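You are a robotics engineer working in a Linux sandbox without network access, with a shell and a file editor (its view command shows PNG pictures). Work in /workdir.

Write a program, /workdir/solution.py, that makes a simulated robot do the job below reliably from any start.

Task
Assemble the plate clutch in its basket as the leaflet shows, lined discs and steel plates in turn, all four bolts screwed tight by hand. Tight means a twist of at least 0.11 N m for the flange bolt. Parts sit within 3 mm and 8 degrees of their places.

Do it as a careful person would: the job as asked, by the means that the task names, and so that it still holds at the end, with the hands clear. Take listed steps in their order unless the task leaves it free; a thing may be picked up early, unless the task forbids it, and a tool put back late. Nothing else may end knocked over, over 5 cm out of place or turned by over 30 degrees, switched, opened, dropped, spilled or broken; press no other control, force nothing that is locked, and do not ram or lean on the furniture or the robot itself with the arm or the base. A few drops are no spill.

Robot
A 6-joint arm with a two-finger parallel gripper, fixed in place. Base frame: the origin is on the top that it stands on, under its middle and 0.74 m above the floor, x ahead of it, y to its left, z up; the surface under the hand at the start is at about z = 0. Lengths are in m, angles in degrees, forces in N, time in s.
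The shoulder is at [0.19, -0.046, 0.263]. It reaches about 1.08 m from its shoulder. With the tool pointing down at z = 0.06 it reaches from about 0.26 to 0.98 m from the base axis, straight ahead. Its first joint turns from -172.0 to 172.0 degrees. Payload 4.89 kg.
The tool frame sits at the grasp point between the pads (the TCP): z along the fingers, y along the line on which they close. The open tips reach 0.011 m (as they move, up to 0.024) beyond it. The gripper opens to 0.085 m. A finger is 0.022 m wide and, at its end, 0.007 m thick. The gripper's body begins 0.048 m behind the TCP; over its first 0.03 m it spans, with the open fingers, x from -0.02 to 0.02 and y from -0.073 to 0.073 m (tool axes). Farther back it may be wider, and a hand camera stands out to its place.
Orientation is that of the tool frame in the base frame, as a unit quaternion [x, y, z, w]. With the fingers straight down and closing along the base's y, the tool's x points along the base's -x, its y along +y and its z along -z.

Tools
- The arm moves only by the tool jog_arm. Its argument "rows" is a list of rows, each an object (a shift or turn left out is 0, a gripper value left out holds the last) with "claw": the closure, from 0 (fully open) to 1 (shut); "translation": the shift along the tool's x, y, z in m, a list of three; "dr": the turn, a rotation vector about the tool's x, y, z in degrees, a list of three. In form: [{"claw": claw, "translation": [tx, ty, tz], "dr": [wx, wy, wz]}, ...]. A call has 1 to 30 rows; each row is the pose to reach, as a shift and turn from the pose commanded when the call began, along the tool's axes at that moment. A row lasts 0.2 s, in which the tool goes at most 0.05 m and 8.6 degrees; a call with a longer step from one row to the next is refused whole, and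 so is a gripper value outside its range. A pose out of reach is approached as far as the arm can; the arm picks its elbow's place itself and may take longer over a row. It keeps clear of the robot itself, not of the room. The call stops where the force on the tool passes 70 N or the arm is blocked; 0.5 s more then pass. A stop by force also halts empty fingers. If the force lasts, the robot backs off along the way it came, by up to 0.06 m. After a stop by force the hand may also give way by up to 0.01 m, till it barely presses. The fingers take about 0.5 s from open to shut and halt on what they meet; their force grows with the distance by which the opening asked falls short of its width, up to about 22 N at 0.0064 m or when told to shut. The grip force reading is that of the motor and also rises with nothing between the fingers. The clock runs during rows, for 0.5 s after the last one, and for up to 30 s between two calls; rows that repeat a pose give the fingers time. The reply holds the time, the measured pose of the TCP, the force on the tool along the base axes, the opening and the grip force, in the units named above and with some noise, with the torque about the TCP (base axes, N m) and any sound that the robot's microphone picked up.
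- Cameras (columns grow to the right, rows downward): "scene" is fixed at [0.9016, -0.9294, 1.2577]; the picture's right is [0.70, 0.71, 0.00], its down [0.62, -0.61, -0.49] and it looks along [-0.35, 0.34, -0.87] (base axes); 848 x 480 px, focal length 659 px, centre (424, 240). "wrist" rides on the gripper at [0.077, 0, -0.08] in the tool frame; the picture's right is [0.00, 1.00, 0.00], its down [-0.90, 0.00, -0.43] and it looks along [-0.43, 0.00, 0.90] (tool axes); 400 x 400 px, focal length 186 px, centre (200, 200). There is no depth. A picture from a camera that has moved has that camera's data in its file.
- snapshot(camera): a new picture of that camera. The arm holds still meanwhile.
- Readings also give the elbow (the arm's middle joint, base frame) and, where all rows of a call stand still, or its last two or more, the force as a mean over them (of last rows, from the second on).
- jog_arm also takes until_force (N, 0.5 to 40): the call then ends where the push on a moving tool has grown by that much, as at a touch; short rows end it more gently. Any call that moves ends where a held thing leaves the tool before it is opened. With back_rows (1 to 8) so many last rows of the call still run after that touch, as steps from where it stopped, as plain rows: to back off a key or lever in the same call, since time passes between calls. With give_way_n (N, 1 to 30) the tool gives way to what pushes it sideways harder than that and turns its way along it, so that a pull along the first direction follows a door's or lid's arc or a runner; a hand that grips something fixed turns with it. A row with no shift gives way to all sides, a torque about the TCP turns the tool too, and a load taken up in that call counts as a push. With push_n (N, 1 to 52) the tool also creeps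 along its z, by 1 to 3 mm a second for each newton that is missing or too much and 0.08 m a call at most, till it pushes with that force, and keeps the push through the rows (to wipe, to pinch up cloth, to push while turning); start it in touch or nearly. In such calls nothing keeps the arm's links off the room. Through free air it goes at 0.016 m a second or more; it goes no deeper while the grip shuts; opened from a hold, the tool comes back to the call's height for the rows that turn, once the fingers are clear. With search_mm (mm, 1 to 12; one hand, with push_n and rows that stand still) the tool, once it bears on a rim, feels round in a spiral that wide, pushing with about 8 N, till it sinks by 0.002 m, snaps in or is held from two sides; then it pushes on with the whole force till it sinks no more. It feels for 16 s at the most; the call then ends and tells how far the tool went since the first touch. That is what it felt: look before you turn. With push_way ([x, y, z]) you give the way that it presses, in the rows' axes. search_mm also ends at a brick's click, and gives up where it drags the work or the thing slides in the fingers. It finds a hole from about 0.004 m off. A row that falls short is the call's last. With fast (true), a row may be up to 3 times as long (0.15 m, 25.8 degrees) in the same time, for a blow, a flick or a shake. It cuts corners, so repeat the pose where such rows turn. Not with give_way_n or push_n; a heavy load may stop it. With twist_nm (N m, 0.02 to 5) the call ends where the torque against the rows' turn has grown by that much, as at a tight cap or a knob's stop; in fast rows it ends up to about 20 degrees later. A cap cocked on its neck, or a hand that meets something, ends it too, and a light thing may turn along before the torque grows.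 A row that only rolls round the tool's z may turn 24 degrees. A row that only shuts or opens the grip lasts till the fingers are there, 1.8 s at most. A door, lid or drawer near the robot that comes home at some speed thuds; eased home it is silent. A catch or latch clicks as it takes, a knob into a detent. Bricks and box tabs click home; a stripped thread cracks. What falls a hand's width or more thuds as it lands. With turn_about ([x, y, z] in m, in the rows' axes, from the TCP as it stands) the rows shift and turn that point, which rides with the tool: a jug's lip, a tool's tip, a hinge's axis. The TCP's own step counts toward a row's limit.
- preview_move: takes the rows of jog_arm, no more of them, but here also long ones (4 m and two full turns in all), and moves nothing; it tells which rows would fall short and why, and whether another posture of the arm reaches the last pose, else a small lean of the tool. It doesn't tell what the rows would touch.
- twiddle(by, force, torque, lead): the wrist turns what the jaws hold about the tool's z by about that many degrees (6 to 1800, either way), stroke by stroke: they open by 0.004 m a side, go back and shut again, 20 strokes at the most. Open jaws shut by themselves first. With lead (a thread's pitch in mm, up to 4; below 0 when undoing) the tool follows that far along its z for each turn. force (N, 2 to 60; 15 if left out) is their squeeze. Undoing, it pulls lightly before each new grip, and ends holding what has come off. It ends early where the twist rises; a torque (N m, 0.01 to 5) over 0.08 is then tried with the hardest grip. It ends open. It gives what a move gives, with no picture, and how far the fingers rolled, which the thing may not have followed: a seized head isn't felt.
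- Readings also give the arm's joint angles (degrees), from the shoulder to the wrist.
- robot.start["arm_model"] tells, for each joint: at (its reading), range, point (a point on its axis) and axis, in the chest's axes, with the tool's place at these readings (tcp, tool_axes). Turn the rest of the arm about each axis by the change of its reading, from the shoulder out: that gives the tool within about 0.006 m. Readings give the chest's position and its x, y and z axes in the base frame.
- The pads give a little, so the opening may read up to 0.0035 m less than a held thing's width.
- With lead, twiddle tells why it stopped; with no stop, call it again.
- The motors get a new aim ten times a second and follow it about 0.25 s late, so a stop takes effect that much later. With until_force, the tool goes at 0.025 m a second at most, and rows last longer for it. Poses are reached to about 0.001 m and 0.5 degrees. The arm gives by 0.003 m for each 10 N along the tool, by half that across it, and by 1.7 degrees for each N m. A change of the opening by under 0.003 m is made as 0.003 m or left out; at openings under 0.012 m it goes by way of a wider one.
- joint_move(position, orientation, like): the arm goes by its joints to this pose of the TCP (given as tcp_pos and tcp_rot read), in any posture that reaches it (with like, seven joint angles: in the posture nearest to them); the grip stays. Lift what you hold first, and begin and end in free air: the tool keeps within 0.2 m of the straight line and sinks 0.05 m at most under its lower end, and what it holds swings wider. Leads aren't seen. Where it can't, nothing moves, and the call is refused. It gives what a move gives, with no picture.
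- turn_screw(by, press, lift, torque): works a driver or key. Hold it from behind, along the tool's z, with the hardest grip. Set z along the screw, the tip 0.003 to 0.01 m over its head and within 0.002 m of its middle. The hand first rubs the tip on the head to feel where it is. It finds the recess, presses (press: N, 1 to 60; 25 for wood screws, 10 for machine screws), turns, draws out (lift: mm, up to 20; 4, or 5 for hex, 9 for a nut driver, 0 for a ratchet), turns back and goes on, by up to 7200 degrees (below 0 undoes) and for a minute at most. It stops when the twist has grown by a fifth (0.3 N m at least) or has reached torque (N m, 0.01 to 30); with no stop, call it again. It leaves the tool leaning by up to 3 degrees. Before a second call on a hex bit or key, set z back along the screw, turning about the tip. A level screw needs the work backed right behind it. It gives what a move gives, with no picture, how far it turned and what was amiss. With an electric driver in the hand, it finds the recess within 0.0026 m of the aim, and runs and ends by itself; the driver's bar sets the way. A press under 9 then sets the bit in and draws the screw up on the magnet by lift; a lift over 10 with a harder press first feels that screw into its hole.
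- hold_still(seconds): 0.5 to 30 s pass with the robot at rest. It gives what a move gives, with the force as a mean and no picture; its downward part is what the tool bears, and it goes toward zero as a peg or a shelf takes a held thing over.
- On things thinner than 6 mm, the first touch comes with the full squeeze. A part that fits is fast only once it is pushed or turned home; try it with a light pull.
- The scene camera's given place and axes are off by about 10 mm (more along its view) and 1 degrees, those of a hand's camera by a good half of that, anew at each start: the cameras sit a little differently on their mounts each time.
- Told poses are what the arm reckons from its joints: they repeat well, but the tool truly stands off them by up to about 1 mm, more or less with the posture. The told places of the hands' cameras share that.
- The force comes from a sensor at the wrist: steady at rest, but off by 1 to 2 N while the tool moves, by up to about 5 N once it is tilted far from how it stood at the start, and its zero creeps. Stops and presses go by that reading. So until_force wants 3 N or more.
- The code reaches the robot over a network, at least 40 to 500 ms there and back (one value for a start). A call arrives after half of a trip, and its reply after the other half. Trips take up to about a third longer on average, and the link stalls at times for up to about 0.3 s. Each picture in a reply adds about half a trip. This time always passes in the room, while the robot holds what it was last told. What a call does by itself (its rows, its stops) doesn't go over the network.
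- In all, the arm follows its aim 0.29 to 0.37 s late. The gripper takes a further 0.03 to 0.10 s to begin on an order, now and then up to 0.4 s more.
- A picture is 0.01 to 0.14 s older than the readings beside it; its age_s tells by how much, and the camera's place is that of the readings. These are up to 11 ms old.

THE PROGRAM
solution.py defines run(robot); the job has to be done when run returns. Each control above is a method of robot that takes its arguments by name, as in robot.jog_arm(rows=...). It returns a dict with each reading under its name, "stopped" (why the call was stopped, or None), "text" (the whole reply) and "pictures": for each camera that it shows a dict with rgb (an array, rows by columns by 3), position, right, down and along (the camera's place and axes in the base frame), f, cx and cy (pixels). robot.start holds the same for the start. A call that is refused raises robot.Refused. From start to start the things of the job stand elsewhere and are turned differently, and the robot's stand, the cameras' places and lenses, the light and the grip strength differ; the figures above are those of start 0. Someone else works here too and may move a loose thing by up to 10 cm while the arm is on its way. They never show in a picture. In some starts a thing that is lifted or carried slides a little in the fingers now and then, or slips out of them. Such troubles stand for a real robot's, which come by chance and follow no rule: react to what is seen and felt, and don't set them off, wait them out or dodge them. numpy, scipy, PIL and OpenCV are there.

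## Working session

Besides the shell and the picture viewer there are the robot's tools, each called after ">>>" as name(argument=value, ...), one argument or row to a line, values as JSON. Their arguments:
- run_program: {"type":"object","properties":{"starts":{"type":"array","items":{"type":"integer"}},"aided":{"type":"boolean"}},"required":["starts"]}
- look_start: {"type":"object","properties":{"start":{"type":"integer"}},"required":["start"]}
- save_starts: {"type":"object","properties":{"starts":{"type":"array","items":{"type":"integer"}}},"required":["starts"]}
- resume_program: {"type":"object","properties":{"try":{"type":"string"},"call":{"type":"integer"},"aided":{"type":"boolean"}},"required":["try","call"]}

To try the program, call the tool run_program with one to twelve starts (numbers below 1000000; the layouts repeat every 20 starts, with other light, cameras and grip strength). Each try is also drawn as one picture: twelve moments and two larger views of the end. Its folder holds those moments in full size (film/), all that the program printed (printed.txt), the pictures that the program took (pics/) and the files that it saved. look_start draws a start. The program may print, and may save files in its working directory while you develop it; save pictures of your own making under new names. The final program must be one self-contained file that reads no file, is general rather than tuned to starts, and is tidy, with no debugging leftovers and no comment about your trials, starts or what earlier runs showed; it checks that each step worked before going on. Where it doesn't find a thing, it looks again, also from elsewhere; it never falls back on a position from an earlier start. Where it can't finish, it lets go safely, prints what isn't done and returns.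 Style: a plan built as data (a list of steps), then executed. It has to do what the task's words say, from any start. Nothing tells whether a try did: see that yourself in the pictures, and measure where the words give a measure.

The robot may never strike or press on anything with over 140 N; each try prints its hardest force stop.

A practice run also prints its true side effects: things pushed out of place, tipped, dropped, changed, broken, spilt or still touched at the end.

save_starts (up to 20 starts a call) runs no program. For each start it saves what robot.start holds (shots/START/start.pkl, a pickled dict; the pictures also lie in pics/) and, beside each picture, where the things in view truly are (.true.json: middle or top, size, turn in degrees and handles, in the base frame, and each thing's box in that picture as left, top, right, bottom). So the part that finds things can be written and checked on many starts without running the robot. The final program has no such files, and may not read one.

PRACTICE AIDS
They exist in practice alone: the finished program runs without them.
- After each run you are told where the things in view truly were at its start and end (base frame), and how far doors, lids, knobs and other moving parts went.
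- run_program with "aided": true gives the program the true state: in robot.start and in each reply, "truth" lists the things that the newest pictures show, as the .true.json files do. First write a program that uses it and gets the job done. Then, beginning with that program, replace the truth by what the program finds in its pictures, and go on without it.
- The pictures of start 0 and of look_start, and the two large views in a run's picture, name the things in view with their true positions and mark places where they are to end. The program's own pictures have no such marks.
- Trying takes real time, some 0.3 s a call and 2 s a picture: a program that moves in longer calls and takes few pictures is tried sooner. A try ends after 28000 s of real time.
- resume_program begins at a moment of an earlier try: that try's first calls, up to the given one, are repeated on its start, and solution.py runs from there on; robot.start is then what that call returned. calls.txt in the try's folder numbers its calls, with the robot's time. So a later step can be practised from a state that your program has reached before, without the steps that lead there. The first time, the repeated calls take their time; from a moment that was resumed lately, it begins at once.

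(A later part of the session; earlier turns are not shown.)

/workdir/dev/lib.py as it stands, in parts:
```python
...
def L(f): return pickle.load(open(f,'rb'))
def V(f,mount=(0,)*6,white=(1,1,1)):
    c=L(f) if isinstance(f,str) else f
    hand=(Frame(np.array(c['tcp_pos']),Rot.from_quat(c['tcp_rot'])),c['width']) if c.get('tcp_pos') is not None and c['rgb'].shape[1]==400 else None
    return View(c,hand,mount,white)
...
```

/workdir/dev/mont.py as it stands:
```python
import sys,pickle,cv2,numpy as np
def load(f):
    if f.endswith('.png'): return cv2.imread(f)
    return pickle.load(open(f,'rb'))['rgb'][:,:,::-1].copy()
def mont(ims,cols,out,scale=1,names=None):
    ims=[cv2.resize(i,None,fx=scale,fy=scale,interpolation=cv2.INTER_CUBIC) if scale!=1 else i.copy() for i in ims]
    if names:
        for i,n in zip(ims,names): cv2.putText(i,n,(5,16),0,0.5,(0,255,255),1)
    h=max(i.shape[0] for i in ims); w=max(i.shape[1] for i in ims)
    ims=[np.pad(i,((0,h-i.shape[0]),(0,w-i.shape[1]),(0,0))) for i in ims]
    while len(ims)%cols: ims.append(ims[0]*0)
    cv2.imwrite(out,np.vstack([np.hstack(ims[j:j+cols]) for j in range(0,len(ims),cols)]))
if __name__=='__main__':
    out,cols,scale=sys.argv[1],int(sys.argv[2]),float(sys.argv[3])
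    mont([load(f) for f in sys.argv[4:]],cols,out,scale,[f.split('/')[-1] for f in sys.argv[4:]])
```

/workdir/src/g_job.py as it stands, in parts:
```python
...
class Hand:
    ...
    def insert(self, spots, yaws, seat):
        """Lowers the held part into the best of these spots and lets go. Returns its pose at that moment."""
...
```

```bash
cd /workdir && cat src/g_job.py src/h_plan.py
```

```text
# ---------------------------------------------------------------- handling

@dataclass(frozen=True)
class Seat:
    """The heights of a part's middle on the way into its place, and how it is pushed in."""
    meets: float            # where it can first run into something
    caught: float           # from where on it falls home by itself
    let_go: float
    push: float = 0.0       # N, with which to feel for the way in


SEATS = {WASHER: Seat(0.069, 0.067, 0.048, 5.0), CENTRE: Seat(0.089, 0.085, 0.068, 12.0),
         DISC: Seat(0.0835, 0.0818, 0.08), PLATE: Seat(0.083, 0.083, 0.0803), COVER: Seat(0.103, 0.09, 0.072, 8.0),
         PUSH_PIECE: Seat(0.085, 0.081, 0.072, 6.0), SPRING: Seat(0.1035, 0.099, 0.085, 4.0),
         BOLT: Seat(0.1015, 0.0985, 0.094, 6.0)}
PUSH_PIECE_ON_POST = Seat(0.106, 0.1025, 0.096, 6.0)
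HOVER = 0.035               # how far over a grasp the last look is taken
OVER_BASKET = 0.122         # the height at which a part waits over its place


@dataclass(eq=False)
class Held:
    """The part in the fingers."""
    part: object
    frame: Frame            # in the tool's frame
    hold: Hold
    taken: Frame            # where the tool stood in taking it
    failures: int = 0


class Hand:
    """Finds parts, takes them and lowers them into place."""

    def __init__(self, robot):
        self.arm = Arm(robot)
        self.eyes = Eyes(self.arm)
        self.bench, self.held = None, None
        self.stale = True           # whether the bench may have changed since it was surveyed
        self.shunned = []           # the frames of grasps that came to nothing

    def survey(self):
        basket = self.bench.basket
        views = [self.eyes.look_down(placed([x, way * y, 0], basket), 0.19, basket[YAW], OPEN)
                 for x, way in ((0.03, 1), (0.2, -1)) for y in (-0.3, -0.1, 0.1, 0.3)]
        if self.bench.top is None:
            self.bench.map_table(views)
        self.bench.refresh(views)
        self.stale = False

    def look_closely(self, point):
        """Measures the small parts round this point anew, from straight above and from one side."""
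        basket, views = self.bench.basket, []
        aside = heading(basket[YAW] + 90.0)
        for spot in (point[:3] + 0.06 * np.sign((point - basket)[:3] @ aside) * aside, point[:3]):
            option = self.choose([Option(Frame.tool(spot * [1, 1, 0] - CAMERA_OFFSET * heading(side) + height * UP, side),
                                         (height - 0.13) / 0.03)
                                  for side in basket[YAW] + SIDES[::3] for height in (0.13, 0.16, 0.19)], (OPEN,))
            views.append(self.eyes.look(option.frame, OPEN) if option else self.eyes.look_down(spot, 0.19, basket[YAW]))
        self.bench.refresh(views, point, 0.03)

    def choose(self, options, widths=None, floor=0.0, without=None):
        """The least awkward of the options that leaves the hand room and that the arm reaches, or None."""
        def awkward(option):
            frame = option.frame
            shunned = sum(apart(frame.place, other.place) < 0.004 and frame.angle_to(other) < 12 for other in self.shunned)
            return option.awkward + 2 * shunned + (frame.tilt < 30) * abs(wrap(frame.side - self.bench.basket[YAW])) / 360

        solids, ranked = self.bench.solids(floor, without), []
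        if without is not None and self.bench.in_basket(without.pose) and isinstance(without.part, Flat):
            solids = self.bench.walls
        for cost, option in sorted(((awkward(option), option) for option in options), key=lambda pair: pair[0]):
            if sum(other <= cost for other, _ in ranked) >= 4:
                break
            if self.arm.may_reach(option.frame):
                room = clearance(option.frame, widths or (option.hold.before, option.hold.width), solids, floor)
                if room > 0.0003:
                    ranked.append((cost + 4 * max(0.0, 1 - room / 0.0035) ** 2, option))
        ranked.sort(key=lambda pair: pair[0])
        return next((option for _, option in ranked[:8] if self.arm.reaches(option.frame)), None)

    def candidates(self, part, count):
        """The `count` surest things of this kind: first one astray in the basket, then those that lie, then near ones."""
        things = sorted((thing for thing in self.bench.things if thing.part is part), key=lambda thing: -thing.sureness)
        return sorted(things[:count], key=lambda thing: (not self.bench.in_basket(thing.pose), thing.upright,
                                                         apart(thing.pose, self.bench.basket)))

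    def fetch(self, part, count):
        """Takes one of the `count` parts of this kind that are still loose, so that it can go straight to its place."""
        if self.held and self.held.failures > 1:
            self.lay_down()
        for _ in range(4):
            if self.held:
                return
            if self.stale or not self.candidates(part, count):
                self.survey()
            for thing in self.candidates(part, count)[:1]:
                if isinstance(part, Turned) and not (thing.upright or self.bench.in_basket(thing.pose)):
                    self.look_closely(thing.pose)
            things = self.candidates(part, count)
            for grasps, thing in product((fitting_grasps, shifting_grasps), things):
                floor = self.bench.floor(thing.pose)
                option = self.choose(grasps(thing, floor), floor=floor, without=thing)
                if option:
                    self.take(thing, option)
                    if grasps is shifting_grasps:
                        self.lay_down()
                    break
            else:
                self.stale = True
                raise Trouble(f'no {part.name} is within reach' if things else f'no {part.name} is to be seen')
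        if not self.held:
            raise Trouble(f'the {part.name} cannot be laid where it is easy to take')

    def take(self, thing, option):
        arm, part, hold, pose, frame = self.arm, thing.part, option.hold, thing.pose, option.frame
        arm.travel(frame.shifted(HOVER * UP), hold.before)
        self.stale = True
        if not self.bench.in_basket(pose):
            pose = self.bench.confirm(thing, self.eyes.snap())
            if pose is None:
                raise Trouble(f'the {part.name} is not where it was seen')
            frame = Frame.of(pose) * Frame.of(thing.pose).inv() * frame
        self.bench.things.remove(thing)
        self.shunned.append(frame)
        if arm.lower(frame, 0.005, 4.0) and arm.tool.place[Z] > frame.place[Z] + 0.0012:
            raise Trouble(f'the fingers met something on the way to the {part.name}')
        arm.grip(*hold.stages)
        self.held = Held(part, in_hand(part, pose, arm.tool), hold, arm.tool)
        self.check_hold()
        arm.rise()
        self.check_hold()
        self.shunned.pop()
        self.stale = False

    def check_hold(self):
        held = self.held
        if not held.hold.held[0] <= self.arm.width <= held.hold.held[1]:
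            self.drop_idea()
            raise Trouble(f'the fingers do not hold the {held.part.name}')

    def drop_idea(self):
        """Opens the fingers on a part that is not held as it should be."""
        hold, self.held, self.stale = self.held.hold, None, True
        self.arm.let_go(hold.after)

    def measure_held(self):
        """Measures how a flat part sits in the fingers."""
        held, view = self.held, self.eyes.snap()
        part, pose = held.part, (self.arm.tool * held.frame).pose
        pose = scan(part, pose, [view], 0.003, 0.001, (0.0,) if part is WASHER else np.arange(-4, 4.1, 1.0),
                    (-0.002, 0.0, 0.002))[0]
        free = fit(part, pose, [view], range(6))
        level = fit(part, pose * [1, 1, 1, 1, 0, 0], [view], (X, Y, Z, YAW))
        pose = free if Frame.of(free).tilt > 3.0 else level
        if score(part, pose, [view])[0] > 0.4:
            held.frame = self.arm.tool.inv() * Frame.of(pose)

    def carrying(self, poses):
        """The options of holding the part at these poses. A level hand comes best from the side away from the arm."""
        for pose, awkward in poses:
            frame = Frame.of(pose) * self.held.frame.inv()
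            wrist = bearing(frame.axes.apply(-UP))
            yield Option(frame, awkward + (frame.tilt > 30) * abs(wrap(wrist - bearing(frame.place - COLUMN))) / 60,
                         self.held.hold, np.array(pose))

    def release(self):
        hold, self.held = self.held.hold, None
        self.arm.let_go(hold.after)
        self.arm.rise(0.145)

    def lay_down(self):
        """Lays the held part where there is room all round it: a ring on free blocks, anything else on the board."""
        arm, bench, held = self.arm, self.bench, self.held
        part, lay = held.part, held.taken * held.frame
        axis, poses = lay.axes.apply(UP), []
        if part in (DISC, PLATE):
            for spot in placed([[*stand, STAND_TOP + part.height / 2] for stand in STANDS], bench.basket):
                if all(apart(spot, thing.pose) > 0.08 for thing in bench.things) and apart(spot, COLUMN) > 0.3:
                    poses += [([*spot, lay.pose[YAW] + turn, 0, 0], apart(spot, lay.place) / 0.3) for turn in SIDES]
        else:
            flat = isinstance(part, Flat)
            rest = BOARD_TOP + 0.0005 + (part.height / 2 if flat else part.drop(np.degrees(np.arccos(axis[Z]))))
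            spots = placed(box(np.arange(0.02, 0.2, 0.02), np.arange(-0.36, 0.37, 0.02), (rest,)), bench.basket)
            rooms = beside(spots, bench.solids(BOARD_TOP)).min(axis=1) - (part.radius if flat else 0.0)
            for (spot, room), turn in product(zip(spots, rooms), (0, 45, -45, 90, -90)):
                if room > 0.005 and apart(spot, COLUMN) > 0.33:
                    poses.append((Frame(spot, lay.axes).turned(bench.basket[YAW] + turn - bearing(axis)).pose,
                                  max(0.0, 0.04 - room) / 0.005 + apart(spot, lay.place) / 0.3 + abs(turn) / 90))
        option = self.choose(self.carrying(poses), (held.hold.width, held.hold.after), BOARD_TOP)
        if option is None:
            raise Trouble(f'there is no room to lay the {part.name} down')
        arm.travel(option.frame.shifted(0.02 * UP))
        self.check_hold()
        arm.lower(option.frame.shifted(-0.001 * UP), 0.002, 3.0)
        self.release()
        if isinstance(part, Turned):
            self.look_closely(option.pose)
        else:
            view = self.eyes.look_down(option.pose, 0.15, bench.basket[YAW], OPEN)
            bench.refresh([view], option.pose, 0.03)

    def insert(self, spots, yaws, seat):
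        """Lowers the held part into the best of these spots and lets go. Returns its pose at that moment."""
        arm, held = self.arm, self.held
        part, flat = held.part, isinstance(held.part, Flat)
        heights = (OVER_BASKET,) if flat else np.linspace(seat.let_go, seat.caught - 0.0015, 4)
        option = self.choose(self.carrying(([*spot[:2], z, yaw, 0, 0], (z - heights[0]) / 0.006 + 0.1 * rank)
                                           for rank, spot in enumerate(spots) for z in heights for yaw in yaws),
                             (held.hold.width, held.hold.after), 0.082 if flat else 0.0
                             ) or self.no_way(part)

        def tool_at(z):
            return Frame.of([*option.pose[:2], z, *option.pose[YAW:]]) * held.frame.inv()

        def height():
            return (arm.tool * held.frame).place[Z]

        held.failures += 1
        arm.travel(tool_at(OVER_BASKET))
        self.check_hold()
        if flat:
            self.measure_held()
        lowest = seat.let_go if flat else option.pose[Z]
        stopped = arm.lower(tool_at(seat.meets + 0.003), 0.005, 3.0) or arm.lower(tool_at(lowest), 0.0013, 3.5)
        if stopped and seat.push and height() > (seat.caught if not flat else lowest + 0.003):
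            arm.press(seat.push, search_mm=3)
        self.check_hold()
        if height() > seat.caught:
            raise Trouble(f'the {part.name} did not go in')
        pose = np.array([*option.pose[:2], height(), *option.pose[YAW:]])
        self.release()
        return pose

    def no_way(self, part):
        self.held.failures += 2
        raise Trouble(f'the hand has no room to put the {part.name} in')

    def recover(self):
        """Gets the hand out into free air after trouble."""
        self.arm.rise()
        if self.held and not self.held.hold.held[0] <= self.arm.width <= self.held.hold.held[1]:
            self.drop_idea()


# ---------------------------------------------------------------- the clutch

THREAD_PITCH = 0.001
TIGHT = 0.11                # N m
HEAD_HIGH, HEAD_LOW = 0.0995, 0.093     # where the fingertips take a bolt that is just put in, and one that is home


class Job(Hand):
    """The steps of the plan. Each has an action and a check."""

    def __init__(self, robot):
        super().__init__(robot)
        self.centre = None          # the pose of the splined centre in the basket
        self.sprung, self.bolted, self.started = set(), set(), None     # posts, by their bearings

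    def post(self, angle):
        return placed(POST_CIRCLE * heading(angle), self.centre)

    def nearest_post(self, pose):
        return min(POST_BEARINGS, key=lambda angle: apart(self.post(angle), pose))

    def look_in(self):
        """A picture straight down into the basket."""
        self.bench.things = [thing for thing in self.bench.things if not self.bench.in_basket(thing.pose)]
        return self.eyes.look_down(self.bench.basket, 0.125, self.bench.basket[YAW], 0.05)

    def find_bench(self, step):
        self.bench = Bench(self.eyes.find_basket())

    def bench_is_known(self, step):
        return self.bench is not None

    def turn_of(self, part):
        """The yaw at which a flat part meshes: with the centre's splines and posts, or with the basket's."""
        return (self.centre if part in (PLATE, COVER) else self.bench.basket)[YAW]

    def fit_flat(self, step):
        part = step.part
        astray = [thing for thing in self.bench.things if thing.part is part and self.bench.in_basket(thing.pose)]
        if astray and part in (DISC, PLATE):
            return self.coax(astray[0])
        self.fetch(part, step.loose)
        yaws = SIDES if part is WASHER else self.turn_of(part) + np.arange(0, 360, part.period)
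        self.insert([self.centre if part is COVER else self.bench.basket], yaws, SEATS[part])

    def coax(self, ring):
        """Wiggles a ring that hangs on the splines or in the slots, with the fingertips on its face."""
        arm, basket = self.arm, self.bench.basket
        top = ring.pose[Z] + ring.part.height / 2
        frame = tips_at([*basket[:2], top], basket[YAW], 0.0, OPEN)
        arm.travel(frame.at_height(0.115), OPEN)
        arm.lower(frame.shifted(-0.003 * UP), 0.0015, 3.0)
        turn = wrap(self.turn_of(ring.part) - ring.pose[YAW], ring.part.period)
        arm.jog([arm.row(arm.aim.turned(share * turn + wiggle)) for share, wiggle
                 in ((0.3, 0), (0.6, 0), (1, 0), (1, 3), (1, 6), (1, 2), (1, -2), (1, -6), (1, -3), (1, 0))], push_n=3)
        arm.rise(0.145)

    def flat_is_home(self, step):
        part, basket, view = step.part, self.bench.basket, self.look_in()
        home = np.array([*basket[:2], step.height, self.turn_of(part), 0, 0])
        yaws = (0.0,) if part is WASHER else np.arange(-9, 9.1, 1.5)
        pose = scan(part, home, [view], 0.003, 0.001, yaws, np.arange(-0.002, 0.032, 0.002))[0]
        pose = fit(part, pose, [view], (X, Y, Z, YAW), (2.0, 1.5))
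        grey = sample(view.colours['grey'], view.project(placed(arc(0.053, 0.0)[:, :3], pose))).mean()
        if score(part, pose, [view])[0] < 0.4 or (part in (DISC, PLATE) and (grey > 0.6) != (part is PLATE)):
            return False
        if pose[Z] > step.height + 0.003:
            self.bench.things.append(Thing(part, pose))
            return False
        if part is CENTRE:
            self.centre = np.array([*pose[:2], step.height, pose[YAW], 0, 0])
        else:
            self.measure_posts(view)
        return True

    def measure_posts(self, view):
        free = [angle for angle in POST_BEARINGS if angle not in self.bolted]
        if self.centre is not None and free:
            ends = Flat('posts', np.vstack([around(1, POST_END, phase=angle) for angle in free]), 360.0, 0.0, 0.0, 0.0)
            pose = scan(ends, self.centre, [view], 0.001, 0.0005, (-2, -1, 0, 1, 2))[0]
            pose = fit(ends, pose, [view], (X, Y, YAW), (1.5, 1.0))
            if score(ends, pose, [view])[0] > 0.5:
                self.centre = pose

    def fit_push_piece(self, step):
        """One that was taken lying is first stood in a post, to be taken again from above."""
        self.fetch(PUSH_PIECE, 1)
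        if self.held.frame.tilt > 45:
            pose = self.insert([self.post(angle) for angle in POST_BEARINGS], SIDES, PUSH_PIECE_ON_POST)
            self.bench.things.append(Thing(PUSH_PIECE, pose))
            self.fetch(PUSH_PIECE, 1)
        self.insert([self.bench.basket], SIDES, SEATS[PUSH_PIECE])

    def push_piece_is_home(self, step):
        view = self.look_in()
        home = np.array([*self.bench.basket[:2], step.height, 0, 0, 0])
        pose = fit(PUSH_PIECE_END, scan(PUSH_PIECE_END, home, [view], 0.002, 0.0005)[0], [view], (X, Y), (1.5,))
        self.measure_posts(view)
        return score(PUSH_PIECE_END, pose, [view])[0] > 0.6

    def fit_spring(self, step):
        self.fetch(SPRING, step.loose)
        self.insert([self.post(angle) for angle in POST_BEARINGS if angle not in self.sprung], SIDES, SEATS[SPRING])

    def spring_is_home(self, step):
        view = self.look_in()
        self.measure_posts(view)
        for angle in set(POST_BEARINGS) - self.sprung:
            poses = [np.array([*self.post(angle)[:2], step.height + rise, 0, 0, 0]) for rise in (0.0, 0.016, 0.027)]
            patch = Patch(view, poses[1], 'blue', 0)
            likes = [likeness(SPRING, pose, [patch], 0.0775) for pose in poses]
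            if max(likes) > 0.4 and np.argmax(likes) == 0:
                self.sprung.add(angle)
                self.bench.fittings = np.vstack([self.bench.fittings, Thing(SPRING, poses[0]).solids()])
            elif max(likes) > 0.4:
                self.bench.things.append(Thing(SPRING, poses[np.argmax(likes)]))
        return len(self.sprung) > 4 - step.loose

    def fit_bolt(self, step):
        if self.started is None:
            self.fetch(BOLT, step.loose)
            spots = [self.post(angle) for angle in POST_BEARINGS if angle not in self.bolted]
            self.started = self.nearest_post(self.insert(spots, SIDES, SEATS[BOLT]))
        self.screw(self.post(self.started))
        self.bench.fittings = np.vstack([self.bench.fittings,
                                         Thing(BOLT, np.array([*self.post(self.started)[:2], step.height, 0, 0, 0])).solids()])
        self.bolted.add(self.started)
        self.started = None

    def bolt_is_tight(self, step):
        if self.started is None:
            self.measure_posts(self.look_in())
        return len(self.bolted) > 4 - step.loose

    def screw(self, post):
        """Turns the bolt in this post home, stroke by stroke, and tightens it."""
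        arm, hold = self.arm, HOLDS[BOLT]

        def rolls(frame, to, step=ROW_ROLL):
            angles = np.linspace(0, to - arm.wrist, 2 + int(abs(to - arm.wrist) / step))[1:]
            return [dict(translation=arm.row(frame)['translation'], dr=[0, 0, float(angle)]) for angle in angles]

        def wind_back(tips, to):
            frame = Frame(np.array([*post[:2], tips + fingertip(hold.width)]), arm.aim.axes)
            rows = rolls(frame, to)
            arm.jog([dict(translation=rows[0]['translation'], claw=claw(hold.after))] * 2 + rows + [dict(rows[-1], claw=1.0)])
            if not hold.held[0] < arm.width < 0.0195:
                self.started, self.stale = None, True
                arm.grip(hold.after)
                raise Trouble('the bolt is not in its post')

        tips = HEAD_HIGH
        frame = tips_at([*post[:2], tips], self.bench.basket[YAW], 0.0, hold.width)
        arm.travel(frame.shifted(0.015 * UP), hold.before, 0.145)
        if arm.lower(frame, 0.002, 4.0):
            raise Trouble('the fingers met the head of the bolt')
        for _ in range(12):
            wind_back(tips, -WRIST_LIMIT)
            if arm.jog(rolls(arm.aim, WRIST_LIMIT), push_n=2, twist_nm=0.1):
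                wind_back(tips, -100.0)
                if self.tighten():
                    arm.grip(hold.after)
                    return arm.rise(0.145)
            tips = max(HEAD_LOW, tips - 1.15 * THREAD_PITCH)
        arm.grip(hold.after)
        raise Trouble('the bolt does not get tight')

    def tighten(self):
        """Twists on till the head's corners force the jaws apart. Returns whether that took enough torque."""
        arm = self.arm
        arm.jog([dict(dr=[0, 0, 6.0 * k]) for k in range(1, 16)])
        twists, widths = [], []
        for _ in range(12):
            arm.jog([dict(dr=[0, 0, 5.0])])
            twists.append(arm.reading['wrist_torque'][Z])
            widths.append(arm.width)
        arm.grip(HOLDS[BOLT].after)
        idle = np.mean([arm.jog([dict(dr=[0, 0, 0])]) or arm.reading['wrist_torque'][Z] for _ in range(3)])
        return np.ptp(widths) > 0.001 and np.sort(twists)[-3:].mean() - idle > TIGHT

    def stand_clear(self):
        """Puts down whatever is still held and takes the hand up out of the way."""
        self.recover()
        if self.held:
            self.lay_down()
        self.arm.rise(0.3)


# ---------------------------------------------------------------- the plan

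@dataclass(frozen=True)
class Step:
    name: str
    action: object
    check: object
    part: object = None
    height: float = 0.0     # of the part's middle when it is home
    loose: int = 1          # how many parts of its kind are loose before the step


PLAN = [
    Step('find the basket', Job.find_bench, Job.bench_is_known),
    Step('centre washer', Job.fit_flat, Job.flat_is_home, WASHER, 0.047),
    Step('splined centre', Job.fit_flat, Job.flat_is_home, CENTRE, 0.068),
    *[Step(f'{part.name} {1 + k // 2}', Job.fit_flat, Job.flat_is_home, part, 0.0528 + 0.0024 * k, (8 - k) // 2)
      for k, part in enumerate([DISC, PLATE] * 3 + [DISC])],
    Step('push piece', Job.fit_push_piece, Job.push_piece_is_home, PUSH_PIECE, 0.073),
    Step('spring cover', Job.fit_flat, Job.flat_is_home, COVER, 0.073),
    *[Step(f'spring {1 + k}', Job.fit_spring, Job.spring_is_home, SPRING, 0.076, 4 - k) for k in range(4)],
    *[Step(f'flange bolt {1 + k}', Job.fit_bolt, Job.bolt_is_tight, BOLT, 0.088, 4 - k) for k in range(4)],
]
ATTEMPTS = 6


def perform(job, step, troubles):
    """Tries a step until its check is passed. Returns whether it was."""
    for _ in range(ATTEMPTS):
        try:
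            try:
                step.action(job, step)
            except troubles as trouble:
                print(f'{step.name}: {trouble}')
                job.recover()
            if job.held is None and step.check(job, step):
                return True
        except troubles as trouble:
            print(f'{step.name}: {trouble}')
    return False


def run(robot):
    job, troubles = Job(robot), (Trouble, robot.Refused)
    left = list(PLAN)
    while left and perform(job, left[0], troubles):
        left.pop(0)
    try:
        job.stand_clear()
    except troubles as trouble:
        print(f'standing clear: {trouble}')
    print('Not done: ' + ', '.join(step.name for step in left) if left else 'The clutch is assembled.')
```

```bash
cd /workdir && cat dev/wrap.py dev/build.sh dev/lib.py; cut -c1-230 runs/022_start100/log.txt | sed -n '36,126p;211,256p'
```

```text
import pickle as _pk, time as _tm, traceback as _tb
_LOG = open('log.txt', 'w', buffering=1)
_print = print
def log(*a): _print(*a, file=_LOG)
def print(*a): log('PRINT', *a); _print(*a)
np.set_printoptions(suppress=True, linewidth=250, precision=1)
_NM={'centre washer':WASHER,'splined centre':CENTRE,'lined disc':DISC,'toothed steel plate':PLATE,'spring cover':COVER,'push piece':PUSH_PIECE,'blue spring':SPRING,'flange bolt':BOLT}
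def _p(pose): return None if pose is None else np.array(pose,float) * [1000, 1000, 1000, 1, 1, 1]
class Spy:
    truth = None
    def __init__(s, robot):
        s.robot = robot; s.start = robot.start; s.Refused = robot.Refused; s.n = 0; s.last = robot.start
    def __getattr__(s, name):
        def call(**kw):
            s.n += 1
            r = getattr(s.robot, name)(**kw)
            if name == 'snapshot':
                pic = dict(r['pictures'][kw['camera']]); Spy.truth = r.get('truth')
                pic.update({k: s.last[k] for k in ('tcp_pos', 'tcp_rot', 'width')}, truth=r.get('truth'))
                _pk.dump(pic, open(f'p{s.n:03d}.pkl', 'wb')); log(s.n, 'SNAP')
            elif name == 'preview_move': log(s.n, 'preview', r['text'][:110].replace('\n', ' '))
            else:
                s.last = r
                std = ('time','tcp_pos','tcp_rot','ft_force','wrist_torque','width','grasp_force','joint angles','elbow','joints allow','chest','mean force')
                extra = [l[:70] for l in r['text'].split('\n') if not l.startswith(std)]
                f = Frame(np.array(r['tcp_pos']), Rot.from_quat(r['tcp_rot']))
                log(s.n, 't%.0f' % r['time'], len(kw.get('rows', [])), *[f'{k[:5]}={v}' for k, v in kw.items() if k not in ('rows', 'push_way')], (f.place * 1000).round(1), 's%.0f l%.0f' % (wrap(f.side), f.tilt), 'j%.0f' % r['joint angles'][-1], 'F', r['ft_force'], 'Tz', r['wrist_torque'][2], 'w%.1f' % (r['width'] * 1000), 'g%.0f' % r['grasp_force'], *extra)
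            return r
        return call
def _err(part, pose):
    ts = [t for t in Spy.truth or [] if _NM.get(t['name']) is part]
    if not ts or pose is None: return ''
    t = min(ts, key=lambda t: np.linalg.norm(t['centre'] - pose[:3]))
    return f"err {(pose[:3] - t['centre']) * 1000} yaw {wrap(pose[YAW] - t['yaw'], getattr(part, 'period', 360)):.1f} tilt {t['tilt']}"
def _hook(cls, name, before=None, after=None):
    old = getattr(cls, name)
    def new(self, *a, **k):
        if before: before(self, *a, **k)
        r = old(self, *a, **k)
        if after: after(self, r, *a, **k)
        return r
    setattr(cls, name, new)
def _things(b): return ' | '.join(f'{t.part.name[:6]} {_p(t.pose)[:5].round().astype(int).tolist()} {t.sureness:.2f}' for t in b.things)
_hook(Eyes, 'find_basket', after=lambda s, r: log('# CAL', s.mount * 1000, _p(r)))
_hook(Hand, 'survey', lambda s: log('# survey'), lambda s, r: log('# things', _things(s.bench)))
_hook(Hand, 'look_closely', lambda s, p: log('# closely', p[:3] * 1000), lambda s, r, p: log('# near', [(t.part.name, _p(t.pose), round(t.sureness, 2), _err(t.part, t.pose)) for t in s.bench.things if apart(t.pose, p) < 0.04]))
_hook(Hand, 'take', lambda s, t, o: log('# take', t.part.name, _p(t.pose), 'awk %.1f' % o.awkward, 'side %.0f tilt %.0f' % (wrap(o.frame.side), o.frame.tilt), 'room %.1f' % (1000 * clearance(o.frame, (o.hold.before,), s.bench.solids(s.bench.floor(t.pose), t), 0))))
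_hook(Bench, 'confirm', after=lambda s, r, t, v: log('# confirm', _p(r), _err(t.part, r)))
_hook(Hand, 'measure_held', lambda s: setattr(s, '_was', (s.arm.tool * s.held.frame).pose), lambda s, r: log('# held', _p((s.arm.tool * s.held.frame).pose - s._was), _err(s.held.part, (s.arm.tool * s.held.frame).pose)))
_hook(Hand, 'lay_down', lambda s: log('# lay down'))
_hook(Hand, 'insert', lambda s, *a: log('# insert', s.held.part.name, _p(s.held.frame.pose)), lambda s, r, *a: log('# inserted', _p(r)))
_hook(Job, 'measure_posts', after=lambda s, r, v: log('# centre', _p(s.centre), _err(CENTRE, s.centre)))
_hook(Job, 'tighten', after=lambda s, r: log('# tight', r))
_perform, _run = perform, run
def perform(job, step, troubles):
    log('#### STEP', step.name, job.arm.robot.n)
    _save(job, step)
    check = step.check
    def checked(job, step):
        r = check(job, step)
        log('# check', r, [(t['centre'], t['tilt']) for t in Spy.truth or [] if _NM.get(t['name']) is step.part and job.bench.in_basket(t['centre'])], [_p(t.pose) for t in job.bench.things if job.bench.in_basket(t.pose)] if job.bench else '')
        return r
    return _perform(job, Step(step.name, step.action, checked, step.part, step.height, step.loose), troubles)
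_PARTS = [WASHER, CENTRE, DISC, PLATE, COVER, PUSH_PIECE, SPRING, BOLT]
def _save(job, step):
    b = job.bench
    if b is None: return
    _pk.dump(dict(step=step.name, call=job.arm.robot.n, mount=job.eyes.mount, white=job.eyes.white, basket=b.basket, top=b.top, walls=b.walls, fittings=b.fittings,
                  things=[(_PARTS.index(t.part), t.pose, t.sureness) for t in b.things], stale=job.stale, centre=job.centre, sprung=job.sprung, bolted=job.bolted),
             open(f'state{[s.name for s in PLAN].index(step.name):02d}.pkl', 'wb'))
def _load(job, f):
    d = _pk.load(open(f, 'rb')); b = job.bench = Bench(d['basket']); job.eyes.mount, job.eyes.white = d['mount'], d['white']
    b.top, b.walls, b.fittings = d['top'], d['walls'], d['fittings']; b.things = [Thing(_PARTS[k], p, s) for k, p, s in d['things']]
    job.stale, job.centre, job.sprung, job.bolted = d['stale'], d['centre'], d['sprung'], d['bolted']
    return [s.name for s in PLAN].index(d['step'])
RESUME, UNTIL = None, 99
def run(robot):
    global PLAN
    try:
        robot = Spy(robot)
        job, troubles = Job(robot), (Trouble, robot.Refused)
        first = _load(job, RESUME) if RESUME else 0
        left = list(PLAN)[first:UNTIL]
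        while left and perform(job, left[0], troubles): left.pop(0)
        try: job.stand_clear()
        except troubles as t: print('standing clear', t)
        print('LEFT', [s.name for s in left][:1], 'time', job.arm.reading['time'])
    except Exception:
        log(_tb.format_exc()); print('CRASH', _tb.format_exc()[-300:])
#!/bin/bash
# usage: build.sh [python line appended to the practice build] | build.sh final
cd /workdir
if [ "$1" = final ]; then cat src/*.py > solution.py; else cat src/*.py dev/wrap.py > solution.py; echo "$1" >> solution.py; fi
python3 -m py_compile solution.py && rm -rf __pycache__ && wc -l solution.py
import sys,glob,pickle,json,os
sys.path.insert(0,'/workdir/dev')
from mont import mont
for _f in sorted(glob.glob('/workdir/src/[a-y]_*.py')): exec(compile(open(_f).read(),_f,'exec'))
def L(f): return pickle.load(open(f,'rb'))
def V(f,mount=(0,)*6,white=(1,1,1)):
    c=L(f) if isinstance(f,str) else f
    hand=(Frame(np.array(c['tcp_pos']),Rot.from_quat(c['tcp_rot'])),c['width']) if c.get('tcp_pos') is not None and c['rgb'].shape[1]==400 else None
    return View(c,hand,mount,white)
def draw(v,items,scale=3,crop=None,mask=False):
    im=cv2.resize(np.asarray(v.picture['rgb'])[:,:,::-1].copy(),None,fx=scale,fy=scale,interpolation=cv2.INTER_CUBIC)
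    if mask:
        m=cv2.resize(v.clear,None,fx=scale,fy=scale); cs,_=cv2.findContours((m>0.5).astype(np.uint8),cv2.RETR_LIST,1); cv2.drawContours(im,cs,-1,(0,255,255),1)
    allp=[]
    for part,pose in items:
        px=v.project(placed(part.edges[:,:3] if isinstance(part,Flat) else part.rims.reshape(-1,3),np.array(pose,float))); allp.append(px)
        for p in px:
            if abs(p).max()<2000: cv2.circle(im,tuple(np.rint(((p+0.5)*scale-0.5)*16).astype(int)),14,(0,0,255),-1,cv2.LINE_AA,4)
    if crop:
        c=(np.vstack(allp).min(0)+np.vstack(allp).max(0))/2*scale; im=cv2.getRectSubPix(im,(crop,crop),(float(round(c[0]))-.5,float(round(c[1]))-.5))
    return im
def truth(s): return json.load(open(f'/workdir/shots/{s%20}/pics/000_scene.true.json'))['things']
np.set_printoptions(suppress=True,linewidth=200,precision=4)
RUNS=sorted(glob.glob('/workdir/runs/02[01]_start1??'))
def RV(d,n,I=None):
    I=I or L(d+'/info.pkl'); return V(d+f'/p{n:03d}.pkl',I['mount'],I['white'])
def survey_views(d):
    I=L(d+'/info.pkl'); ns=[int(f[-7:-4]) for f in sorted(glob.glob(d+'/p[0-9]*.pkl'))]
    return I,[RV(d,n,I) for n in ns if I['n0']<n<=I['n1']]
# take centre washer [ 547.5 -330.8   21.     8.7    0.     0. ] awk 0.0 side -6 tilt 0 room 8.9
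30 t60 13 [ 547.1 -330.7   77.5] s-6 l0 j138 F [0.1, -0.5, 0.0] Tz 0.03 w49.9 g0
31 SNAP
# confirm [ 547.2 -330.5   21.    17.7    0.     0. ] err [ 0.2 -0.5  0. ] yaw -72.3 tilt 0
32 t62 2 [ 547.1 -330.9   77.7] s3 l0 j130 F [0.3, -0.3, 0.3] Tz 0.01 w49.9 g0
33 t64 8 until=4.0 [ 547.2 -330.6   40.7] s3 l0 j130 F [0.1, -0.5, 0.1] Tz 0.01 w49.9 g0
34 t66 2 [ 547.2 -330.7   40.7] s3 l0 j130 F [0.1, -0.6, 0.2] Tz 0.01 w38.0 g25
35 t67 5 [ 546.5 -330.2  164.4] s3 l0 j130 F [0.4, -0.1, -0.7] Tz 0.0 w38.0 g24
# insert centre washer [   0.     0.    19.7  -14.9    0.3 -179.8]
36 preview every row is in reach
37 t70 9 [ 347.2 -364.4  141.8] s0 l0 j112 F [0.2, 0.0, -0.2] Tz 0.02 w38.0 g24
38 SNAP
# held [-0.3 -0.5 -1.  -0.1 -0.1  0.1] err [-0.2 -1.  -0.9] yaw -72.1 tilt 1
39 t72 1 [ 348.1 -364.7  141.9] s0 l0 j112 F [0.3, 0.0, -0.1] Tz 0.02 w38.0 g24
40 t75 10 until=3.0 [ 348.4 -365.    93. ] s0 l0 j112 F [0.3, 0.0, 0.1] Tz 0.01 w38.0 g24
41 t78 19 until=3.5 [ 347.8 -365.2   80.8] s0 l0 j112 F [-0.8, -0.1, -0.3] Tz 0.02 w38.0 g24 stopped in row 12: the force on the tool changed by as much as was ask
42 t99 5 push_=5.0 searc=3 [ 347.5 -365.5   67.7] s0 l0 j111 F [-7.9, 6.5, 5.1] Tz -0.03 w37.5 g24 the tool went since the first touch: [-0.0001, -0.0003, -0.0001]
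43 t101 3 [ 347.5 -365.5   67.7] s0 l0 j111 F [0.0, -0.3, -0.4] Tz 0.0 w48.3 g0
44 t103 4 [ 349.6 -366.9  143.4] s1 l0 j111 F [0.1, -0.2, -0.6] Tz 0.0 w48.3 g0
# inserted [ 347.5 -365.5   47.    15.     0.     0. ]
45 t105 6 [ 272.7 -367.2  123.4] s1 l0 j101 F [0.0, -0.4, 0.4] Tz 0.01 w48.3 g0
46 SNAP
# centre None 
# check True [([0.347, -0.365, 0.047], 0)] []
#### STEP splined centre 46
47 preview every row is in reach
# take splined centre [ 518.1 -435.8   32.     0.     0.     0. ] awk 0.0 side 0 tilt 0 room 10.0
48 t107 1 [ 272.5 -367.5  164.8] s1 l0 j101 F [0.0, -0.1, -0.5] Tz 0.0 w48.3 g0
49 t110 11 [ 517.2 -436.6   78.9] s0 l0 j124 F [0.1, -0.8, 0.2] Tz 0.01 w38.4 g0
50 SNAP
# confirm [ 517.5 -435.6   32.     0.9    0.     0. ] err [ 0.5 -0.6  0. ] yaw 0.9 tilt 0
51 t112 1 [ 517.5 -435.6   78.9] s0 l0 j124 F [0.2, -0.6, 0.1] Tz 0.01 w38.4 g0
52 t114 7 until=4.0 [ 518.  -435.7   44.4] s0 l0 j124 F [0.7, -0.4, 0.5] Tz 0.01 w38.4 g0
53 t115 2 [ 518.  -435.7   44.4] s1 l0 j123 F [0.6, 0.1, 0.2] Tz 0.01 w30.4 g0
54 t117 2 [ 518.  -435.7   44.4] s1 l0 j123 F [0.0, 0.6, -0.2] Tz 0.0 w27.6 g25
55 t119 5 [ 517.8 -435.4  165.5] s1 l0 j123 F [0.1, -0.2, -2.8] Tz -0.01 w27.6 g25
# insert splined centre [ -0.5   0.   12.4  -0.1  -0.  179.8]
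56 preview every row is in reach
57 t122 9 [ 348.3 -365.3  133.9] s0 l0 j111 F [-0.1, -0.4, -2.5] Tz 0.01 w27.6 g25
58 SNAP
# held [-0.  -0.6 -0.2  3.2 -0.   0.1] err [ 0.8 -0.9 -0.7] yaw 4.5 tilt 0
59 t123 1 [ 348.3 -365.3  134.3] s-3 l0 j114 F [0.2, -0.2, -2.4] Tz 0.01 w27.6 g25
60 t125 6 until=3.0 [ 348.6 -365.7  105.2] s-3 l0 j114 F [0.1, 0.1, -2.3] Tz 0.02 w27.6 g24
61 t130 19 until=3.5 [ 348.2 -365.1   80.8] s-3 l0 j114 F [0.2, -0.3, -2.4] Tz 0.02 w27.6 g25
62 t132 3 [ 348.2 -365.2   80.9] s-3 l0 j114 F [0.2, -0.5, -0.3] Tz 0.02 w36.3 g0
63 t133 3 [ 348.2 -365.1  144.9] s-3 l0 j114 F [0.3, -0.2, -0.6] Tz -0.01 w36.3 g0
# inserted [ 347.5 -365.5   68.2    0.3    0.     0. ]
64 t135 6 [ 270.5 -365.9  124.8] s0 l0 j101 F [0.1, -0.4, -0.2] Tz 0.02 w50.4 g0
65 SNAP
# check True [([0.347, -0.365, 0.068], 0)] []
#### STEP lined disc 1 65
66 preview every row is in reach
# take lined disc [ 338.5 -577.5   25.5    0.4    0.     0. ] awk 0.0 side 0 tilt 0 room 3.5
67 t138 1 [ 270.5 -366.3  164.9] s0 l0 j101 F [0.4, 0.0, -0.6] Tz 0.0 w50.4 g0
68 t141 11 [ 339.4 -577.7   66.7] s1 l0 j103 F [0.4, -0.1, -0.1] Tz 0.02 w66.5 g0
69 SNAP
# confirm [ 337.8 -576.5   25.5    0.4    0.     0. ] err [ 0.8 -0.5 -0.5] yaw 0.4 tilt 0
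70 t142 1 [ 337.9 -576.8   66.6] s1 l0 j103 F [-0.1, 0.1, -0.3] Tz 0.01 w66.5 g0
71 t144 7 until=4.0 [ 337.4 -576.8   31.8] s1 l0 j103 F [0.1, -0.1, 0.2] Tz 0.02 w66.5 g0
72 t146 2 [ 337.4 -576.8   31.6] s1 l0 j103 F [0.3, -0.3, 0.1] Tz 0.01 w86.7 g0
73 t148 6 [ 337.8 -576.4  165.1] s1 l0 j103 F [0.6, -0.4, -1.1] Tz -0.02 w86.7 g0
# insert lined disc [  0.4   0.    6.1   0.2  -0.1 179.9]
74 preview every row is in reach
75 t151 9 [ 347.2 -365.4  127.6] s1 l0 j111 F [0.5, -0.3, -0.4] Tz 0.01 w86.7 g0
76 SNAP
# held [0. 0. 0. 0. 0. 0.] err [ 0.6  0.6 -6.5] yaw 0.4 tilt 2
77 t154 7 until=3.0 [ 347.2 -365.6   92.9] s1 l0 j111 F [0.3, -0.1, -0.5] Tz 0.02 w86.7 g0
78 t156 5 until=3.5 [ 347.3 -365.4   86.6] s1 l0 j111 F [0.3, -0.5, -0.3] Tz 0.02 w86.7 g0
79 t157 3 [ 347.2 -365.8   90.6] s1 l0 j111 F [0.5, -0.7, 0.0] Tz -0.01 w74.3 g0
80 t159 3 [ 347.2 -365.7  145. ] s1 l0 j111 F [0.1, -0.2, -0.6] Tz -0.01 w74.3 g0
# inserted [ 347.5 -365.5   80.5    0.3    0.     0. ]
81 t161 6 [ 270.2 -366.   125.5] s1 l0 j101 F [0.0, -0.3, 0.1] Tz 0.01 w50.4 g0
82 SNAP
# centre [ 347.6 -365.2   68.    -3.8    0.     0. ] err [ 0.6 -0.2  0. ] yaw 0.2 tilt 0
# check True [([0.347, -0.365, 0.054], 0)] []
#### STEP steel plate 1 82
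83 preview every row is in reach
# take steel plate [ 338.1 -155.    25.     0.3    0.     0. ] awk 0.0 side 60 tilt 0 room 3.7
84 t163 1 [ 270.4 -365.3  164.6] s1 l0 j101 F [0.0, -0.2, -1.0] Tz -0.03 w50.8 g0
85 t167 14 [ 339.2 -155.1   67.8] s60 l0 j66 F [0.0, -0.2, 0.1] Tz 0.01 w58.4 g0
86 SNAP
# confirm [ 337.6 -154.7   25.     0.4    0.     0. ] err [ 0.6 -0.7  0. ] yaw 0.4 tilt 0
87 t168 1 [ 338.1 -154.8   67.4] s61 l0 j66 F [0.1, -0.3, 0.1] Tz 0.0 w58.9 g0
88 t171 7 until=4.0 [ 337.6 -154.8   33.1] s61 l0 j65 F [0.5, -0.6, 0.3] Tz 0.02 w58.4 g0
89 t173 2 [ 337.6 -154.7   33.5] s61 l0 j65 F [0.3, -0.3, 0.8] Tz 0.0 w78.9 g0
90 t174 3 [ 337.4 -154.6   37.7] s61 l0 j65 F [0.1, 0.5, 1.2] Tz 0.0 w63.7 g0
PRINT steel plate 1: the fingers do not hold the steel plate
91 t177 6 [ 337.5 -154.5  164.9] s61 l0 j65 F [0.3, -0.3, -0.6] Tz -0.01 w63.3 g0
92 t180 12 [ 271.5 -366.5  125.6] s1 l0 j101 F [0.0, -0.1, 0.0] Tz 0.01 w49.9 g0
93 SNAP
# check False [] []
# things lined  [508, -578, 26, 0, 0] 0.74 | lined  [338, -721, 26, 0, 0] 0.61 | lined  [508, -721, 26, 0, 0] 0.78 | spring [507, -11, 27, -2, 0] 0.79 | steel  [338, -12, 25, 0, 0] 0.66 | steel  [358, -147, 25, 0, 0] 0.74 | steel 
165 preview every row is in reach
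# take steel plate [ 357.6 -146.6   25.    -0.2    0.     0. ] awk 0.0 side 60 tilt 0 room 10.0
166 t324 18 [ 359.6 -146.5   68.2] s59 l0 j71 F [0.4, -0.5, 0.0] Tz 0.03 w58.0 g0
167 SNAP
# confirm [ 357.1 -146.2   25.    -0.3    0.     0. ] err [ 0.1 -0.2  0. ] yaw 0.7 tilt 0
168 t326 1 [ 357.5 -146.3   68.2] s60 l0 j70 F [0.2, -0.5, -0.2] Tz 0.01 w58.0 g0
169 t328 7 until=4.0 [ 357.5 -146.2   33.6] s60 l0 j70 F [0.0, -0.2, 0.2] Tz 0.03 w58.0 g0
170 t331 2 [ 357.7 -146.3   33.3] s60 l0 j70 F [-0.1, 0.1, 0.7] Tz 0.02 w79.6 g0
171 t333 6 [ 356.8 -145.7  164.3] s60 l0 j70 F [-0.1, -0.4, -1.0] Tz 0.0 w79.1 g0
# insert steel plate [ -0.2   0.    8.3  60.2  -0.  179.8]
172 preview every row is in reach
173 t336 11 [ 348.9 -365.7  129.2] s3 l1 j109 F [-0.1, -0.4, -0.7] Tz 0.01 w79.1 g0
174 SNAP
# held [ 0.5 -0.2 -0.9 -0.4  0.  -0.4] err [ 0.3  0.1 -1. ] yaw 0.2 tilt 0
175 t338 1 [ 346.5 -365.6  129.1] s3 l1 j108 F [0.1, -0.5, -0.6] Tz 0.02 w79.1 g0
176 t340 7 until=3.0 [ 346.6 -365.7   95.2] s3 l1 j108 F [0.3, 0.2, -0.1] Tz 0.03 w79.1 g0
177 t342 5 until=3.5 [ 346.5 -365.9   89.5] s3 l1 j108 F [-0.2, -0.3, -0.4] Tz 0.02 w79.1 g0
178 t344 3 [ 346.6 -365.5   94.1] s3 l1 j108 F [-0.1, -0.3, -0.1] Tz 0.0 w63.7 g0
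179 t346 3 [ 346.9 -364.8  145.3] s3 l1 j108 F [-0.1, 0.1, -0.5] Tz -0.01 w63.7 g0
# inserted [ 347.5 -365.5   80.3  302.2    0.     0. ]
180 t348 6 [ 270.2 -365.6  125.6] s0 l0 j101 F [0.3, -0.4, 0.3] Tz 0.03 w50.4 g0
181 SNAP
# check False [([0.348, -0.365, 0.056], 0)] [array([ 347.1, -365.2,   63.3,    5.6,    0. ,    0. ])]
182 t350 1 [ 270.2 -366.   164.5] s0 l0 j101 F [0.0, -0.3, -0.2] Tz 0.0 w50.4 g0
183 t352 7 [ 347.6 -365.7  115.1] s0 l0 j111 F [-0.1, -0.3, 0.4] Tz 0.03 w85.1 g0
184 t357 29 until=3.0 [ 347.4 -366.2   84.6] s0 l0 j111 F [0.0, -0.4, 1.1] Tz 0.02 w85.1 g0 stopped in row 23: the force on the tool changed by as much as was ask
185 t360 10 push_=3 [ 347.5 -365.8   84.4] s9 l0 j102 F [0.3, 0.5, 3.0] Tz -0.05 w85.1 g1
186 t362 3 [ 347.6 -365.4  144.3] s9 l0 j102 F [0.0, -0.4, -0.3] Tz -0.01 w85.1 g0
187 t364 6 [ 270.5 -365.4  124. ] s0 l0 j101 F [0.1, -0.4, 0.1] Tz 0.02 w50.4 g0
188 SNAP
# check False [([0.347, -0.365, 0.056], 0)] [array([ 346.8, -364.8,   63.3,   -4.3,    0. ,    0. ])]
189 t366 1 [ 270.5 -366.2  164.7] s0 l0 j101 F [0.0, -0.4, -0.3] Tz 0.01 w50.4 g0
190 t368 7 [ 347.5 -366.2  115.3] s0 l0 j111 F [-0.1, -0.2, 0.2] Tz 0.01 w85.1 g0
191 t369 1 [ 348.2 -365.4  115.2] s0 l1 j111 F [0.0, -0.2, 0.2] Tz 0.02 w85.1 g0
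192 t374 29 until=3.0 [ 347.6 -365.2   84.7] s0 l0 j111 F [-0.5, 0.5, 1.5] Tz 0.01 w85.1 g0 stopped in row 23: the force on the tool changed by as much as was ask
193 t377 10 push_=3 [ 347.3 -366.3   84.4] s0 l0 j111 F [1.0, -3.9, 2.8] Tz -0.04 w85.6 g0
194 t379 3 [ 347.8 -365.1  143.7] s1 l0 j111 F [0.0, -0.3, -0.1] Tz -0.01 w85.1 g0
195 t381 6 [ 271.  -364.8  123.8] s1 l0 j101 F [-0.2, -0.5, 0.3] Tz 0.04 w50.4 g0
196 SNAP
# check False [([0.347, -0.365, 0.056], 0)] [array([ 346.8, -365.4,   63.5,  -11.9,    0. ,    0. ])]
197 t383 2 [ 271.  -364.9  164.9] s1 l0 j101 F [-0.1, -0.4, -0.1] Tz 0.0 w50.4 g0
198 t385 6 [ 270.9 -364.9  299.6] s1 l0 j101 F [-0.3, -0.6, -0.3] Tz 0.0 w50.4 g0
PRINT LEFT ['steel plate 1'] time 385.1
```

```bash
cd /workdir && cut -c1-200 runs/022_start100/log.txt | sed -n '146,160p;181,190p'; cat dev/mont.py; ls dev; ls runs; python3 - <<'E'
import sys; sys.path.insert(0,'dev')
from lib import *
d='runs/022_start100'
S=L(d+'/state04.pkl')
ims=[]
for n in (76,174,82,181):
    v=V(d+f'/p{n:03d}.pkl',S['mount'],S['white'])
    ims.append(cv2.resize(np.asarray(v.picture['rgb'])[:,:,::-1].copy(),None,fx=2,fy=2,interpolation=cv2.INTER_CUBIC))
cv2.imwrite('v1.png',np.vstack([np.hstack(ims[:2]),np.hstack(ims[2:])]))
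E
```

```text
111 preview every row is in reach
# take steel plate [ 340.6 -156.5   25.    -0.5    0.     0. ] awk 0.0 side 119 tilt 0 room 6.6
112 t218 22 [ 339.4 -157.1   68.5] s120 l0 j6 F [0.3, -0.5, 0.0] Tz 0.02 w58.0 g0
113 SNAP
# confirm [ 339.9 -156.    25.    -0.3    0.     0. ] err [-0.1 -1.   0. ] yaw 0.7 tilt 0
114 t220 1 [ 339.8 -156.2   68.4] s120 l0 j6 F [0.3, -0.2, 0.0] Tz 0.01 w58.4 g0
115 t222 8 until=4.0 [ 339.8 -156.3   33.4] s120 l0 j6 F [0.4, -0.1, 0.3] Tz 0.02 w58.0 g0
116 t225 2 [ 339.7 -156.3   33.5] s120 l0 j6 F [0.4, 0.0, 0.0] Tz 0.01 w79.1 g0
117 t227 6 [ 339.6 -155.8  164.8] s120 l0 j6 F [0.3, -0.5, -1.6] Tz -0.01 w78.9 g0
118 t228 3 [ 340.1 -155.8  169.7] s120 l0 j6 F [0.2, -0.1, -0.6] Tz 0.0 w64.9 g0
PRINT steel plate 1: the fingers do not hold the steel plate
119 t229 1 [ 340.1 -155.8  169.6] s120 l0 j6 F [0.1, -0.2, -0.8] Tz 0.0 w64.9 g0
120 t234 20 [ 270.2 -366.3  125.2] s0 l0 j101 F [0.1, -0.2, 0.0] Tz 0.02 w49.7 g0
121 SNAP
# check False [] []
# take steel plate [ 355.9 -145.6   25.    -0.4    0.     0. ] awk 0.0 side 45 tilt 0 room 7.1
140 t273 18 [ 355.4 -145.4   68.9] s45 l0 j85 F [0.1, 0.0, -0.1] Tz 0.02 w58.4 g0
141 SNAP
# confirm [ 355.7 -145.1   25.    -0.6    0.     0. ] err [ 0.7 -0.1  0. ] yaw 0.4 tilt 0
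142 t276 8 until=4.0 [ 356.1 -145.5   33.2] s44 l0 j86 F [0.2, 0.1, 0.0] Tz 0.02 w58.4 g0
143 t279 2 [ 356.1 -145.4   33.4] s44 l0 j86 F [0.2, -0.4, 0.6] Tz 0.03 w78.9 g0
144 t281 3 [ 356.4 -145.5   37.8] s44 l0 j86 F [0.5, -0.2, -0.7] Tz 0.02 w63.9 g0
PRINT steel plate 1: the fingers do not hold the steel plate
145 t283 6 [ 356.  -145.3  165. ] s44 l0 j86 F [0.3, 0.0, -0.5] Tz 0.0 w63.9 g0
146 t286 10 [ 270.6 -366.4  124. ] s0 l0 j101 F [0.0, -0.2, 0.2] Tz 0.03 w49.9 g0
import sys,pickle,cv2,numpy as np
def load(f):
    if f.endswith('.png'): return cv2.imread(f)
    return pickle.load(open(f,'rb'))['rgb'][:,:,::-1].copy()
def mont(ims,cols,out,scale=1,names=None):
    ims=[cv2.resize(i,None,fx=scale,fy=scale,interpolation=cv2.INTER_CUBIC) if scale!=1 else i.copy() for i in ims]
    if names:
        for i,n in zip(ims,names): cv2.putText(i,n,(5,16),0,0.5,(0,255,255),1)
    h=max(i.shape[0] for i in ims); w=max(i.shape[1] for i in ims)
    ims=[np.pad(i,((0,h-i.shape[0]),(0,w-i.shape[1]),(0,0))) for i in ims]
    while len(ims)%cols: ims.append(ims[0]*0)
    cv2.imwrite(out,np.vstack([np.hstack(ims[j:j+cols]) for j in range(0,len(ims),cols)]))
if __name__=='__main__':
    out,cols,scale=sys.argv[1],int(sys.argv[2]),float(sys.argv[3])
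    mont([load(f) for f in sys.argv[4:]],cols,out,scale,[f.split('/')[-1] for f in sys.argv[4:]])
base0.py
base1.py
build.sh
cal0.npy
cal0.py
crop.py
exp.py
exp_data.py
geo.py
lib.py
m0.npy
m2.py
m3.py
m4.py
meas.py
mont.py
t.py
t2.py
t3.py
t4.py
t5.py
wrap.py
002_start0
003_start0
004_start0
005_start0
006_start0
007_start0
008_start10
008_start14
008_start16
008_start6
010_start0
011_start0
012_start0
013_start0
014_start0
015_start0
016_start0
018_start117
019_start117
020_start117
021_start100
021_start101
021_start102
021_start103
021_start108
021_start110
021_start112
021_start116
021_start119
022_start100
```

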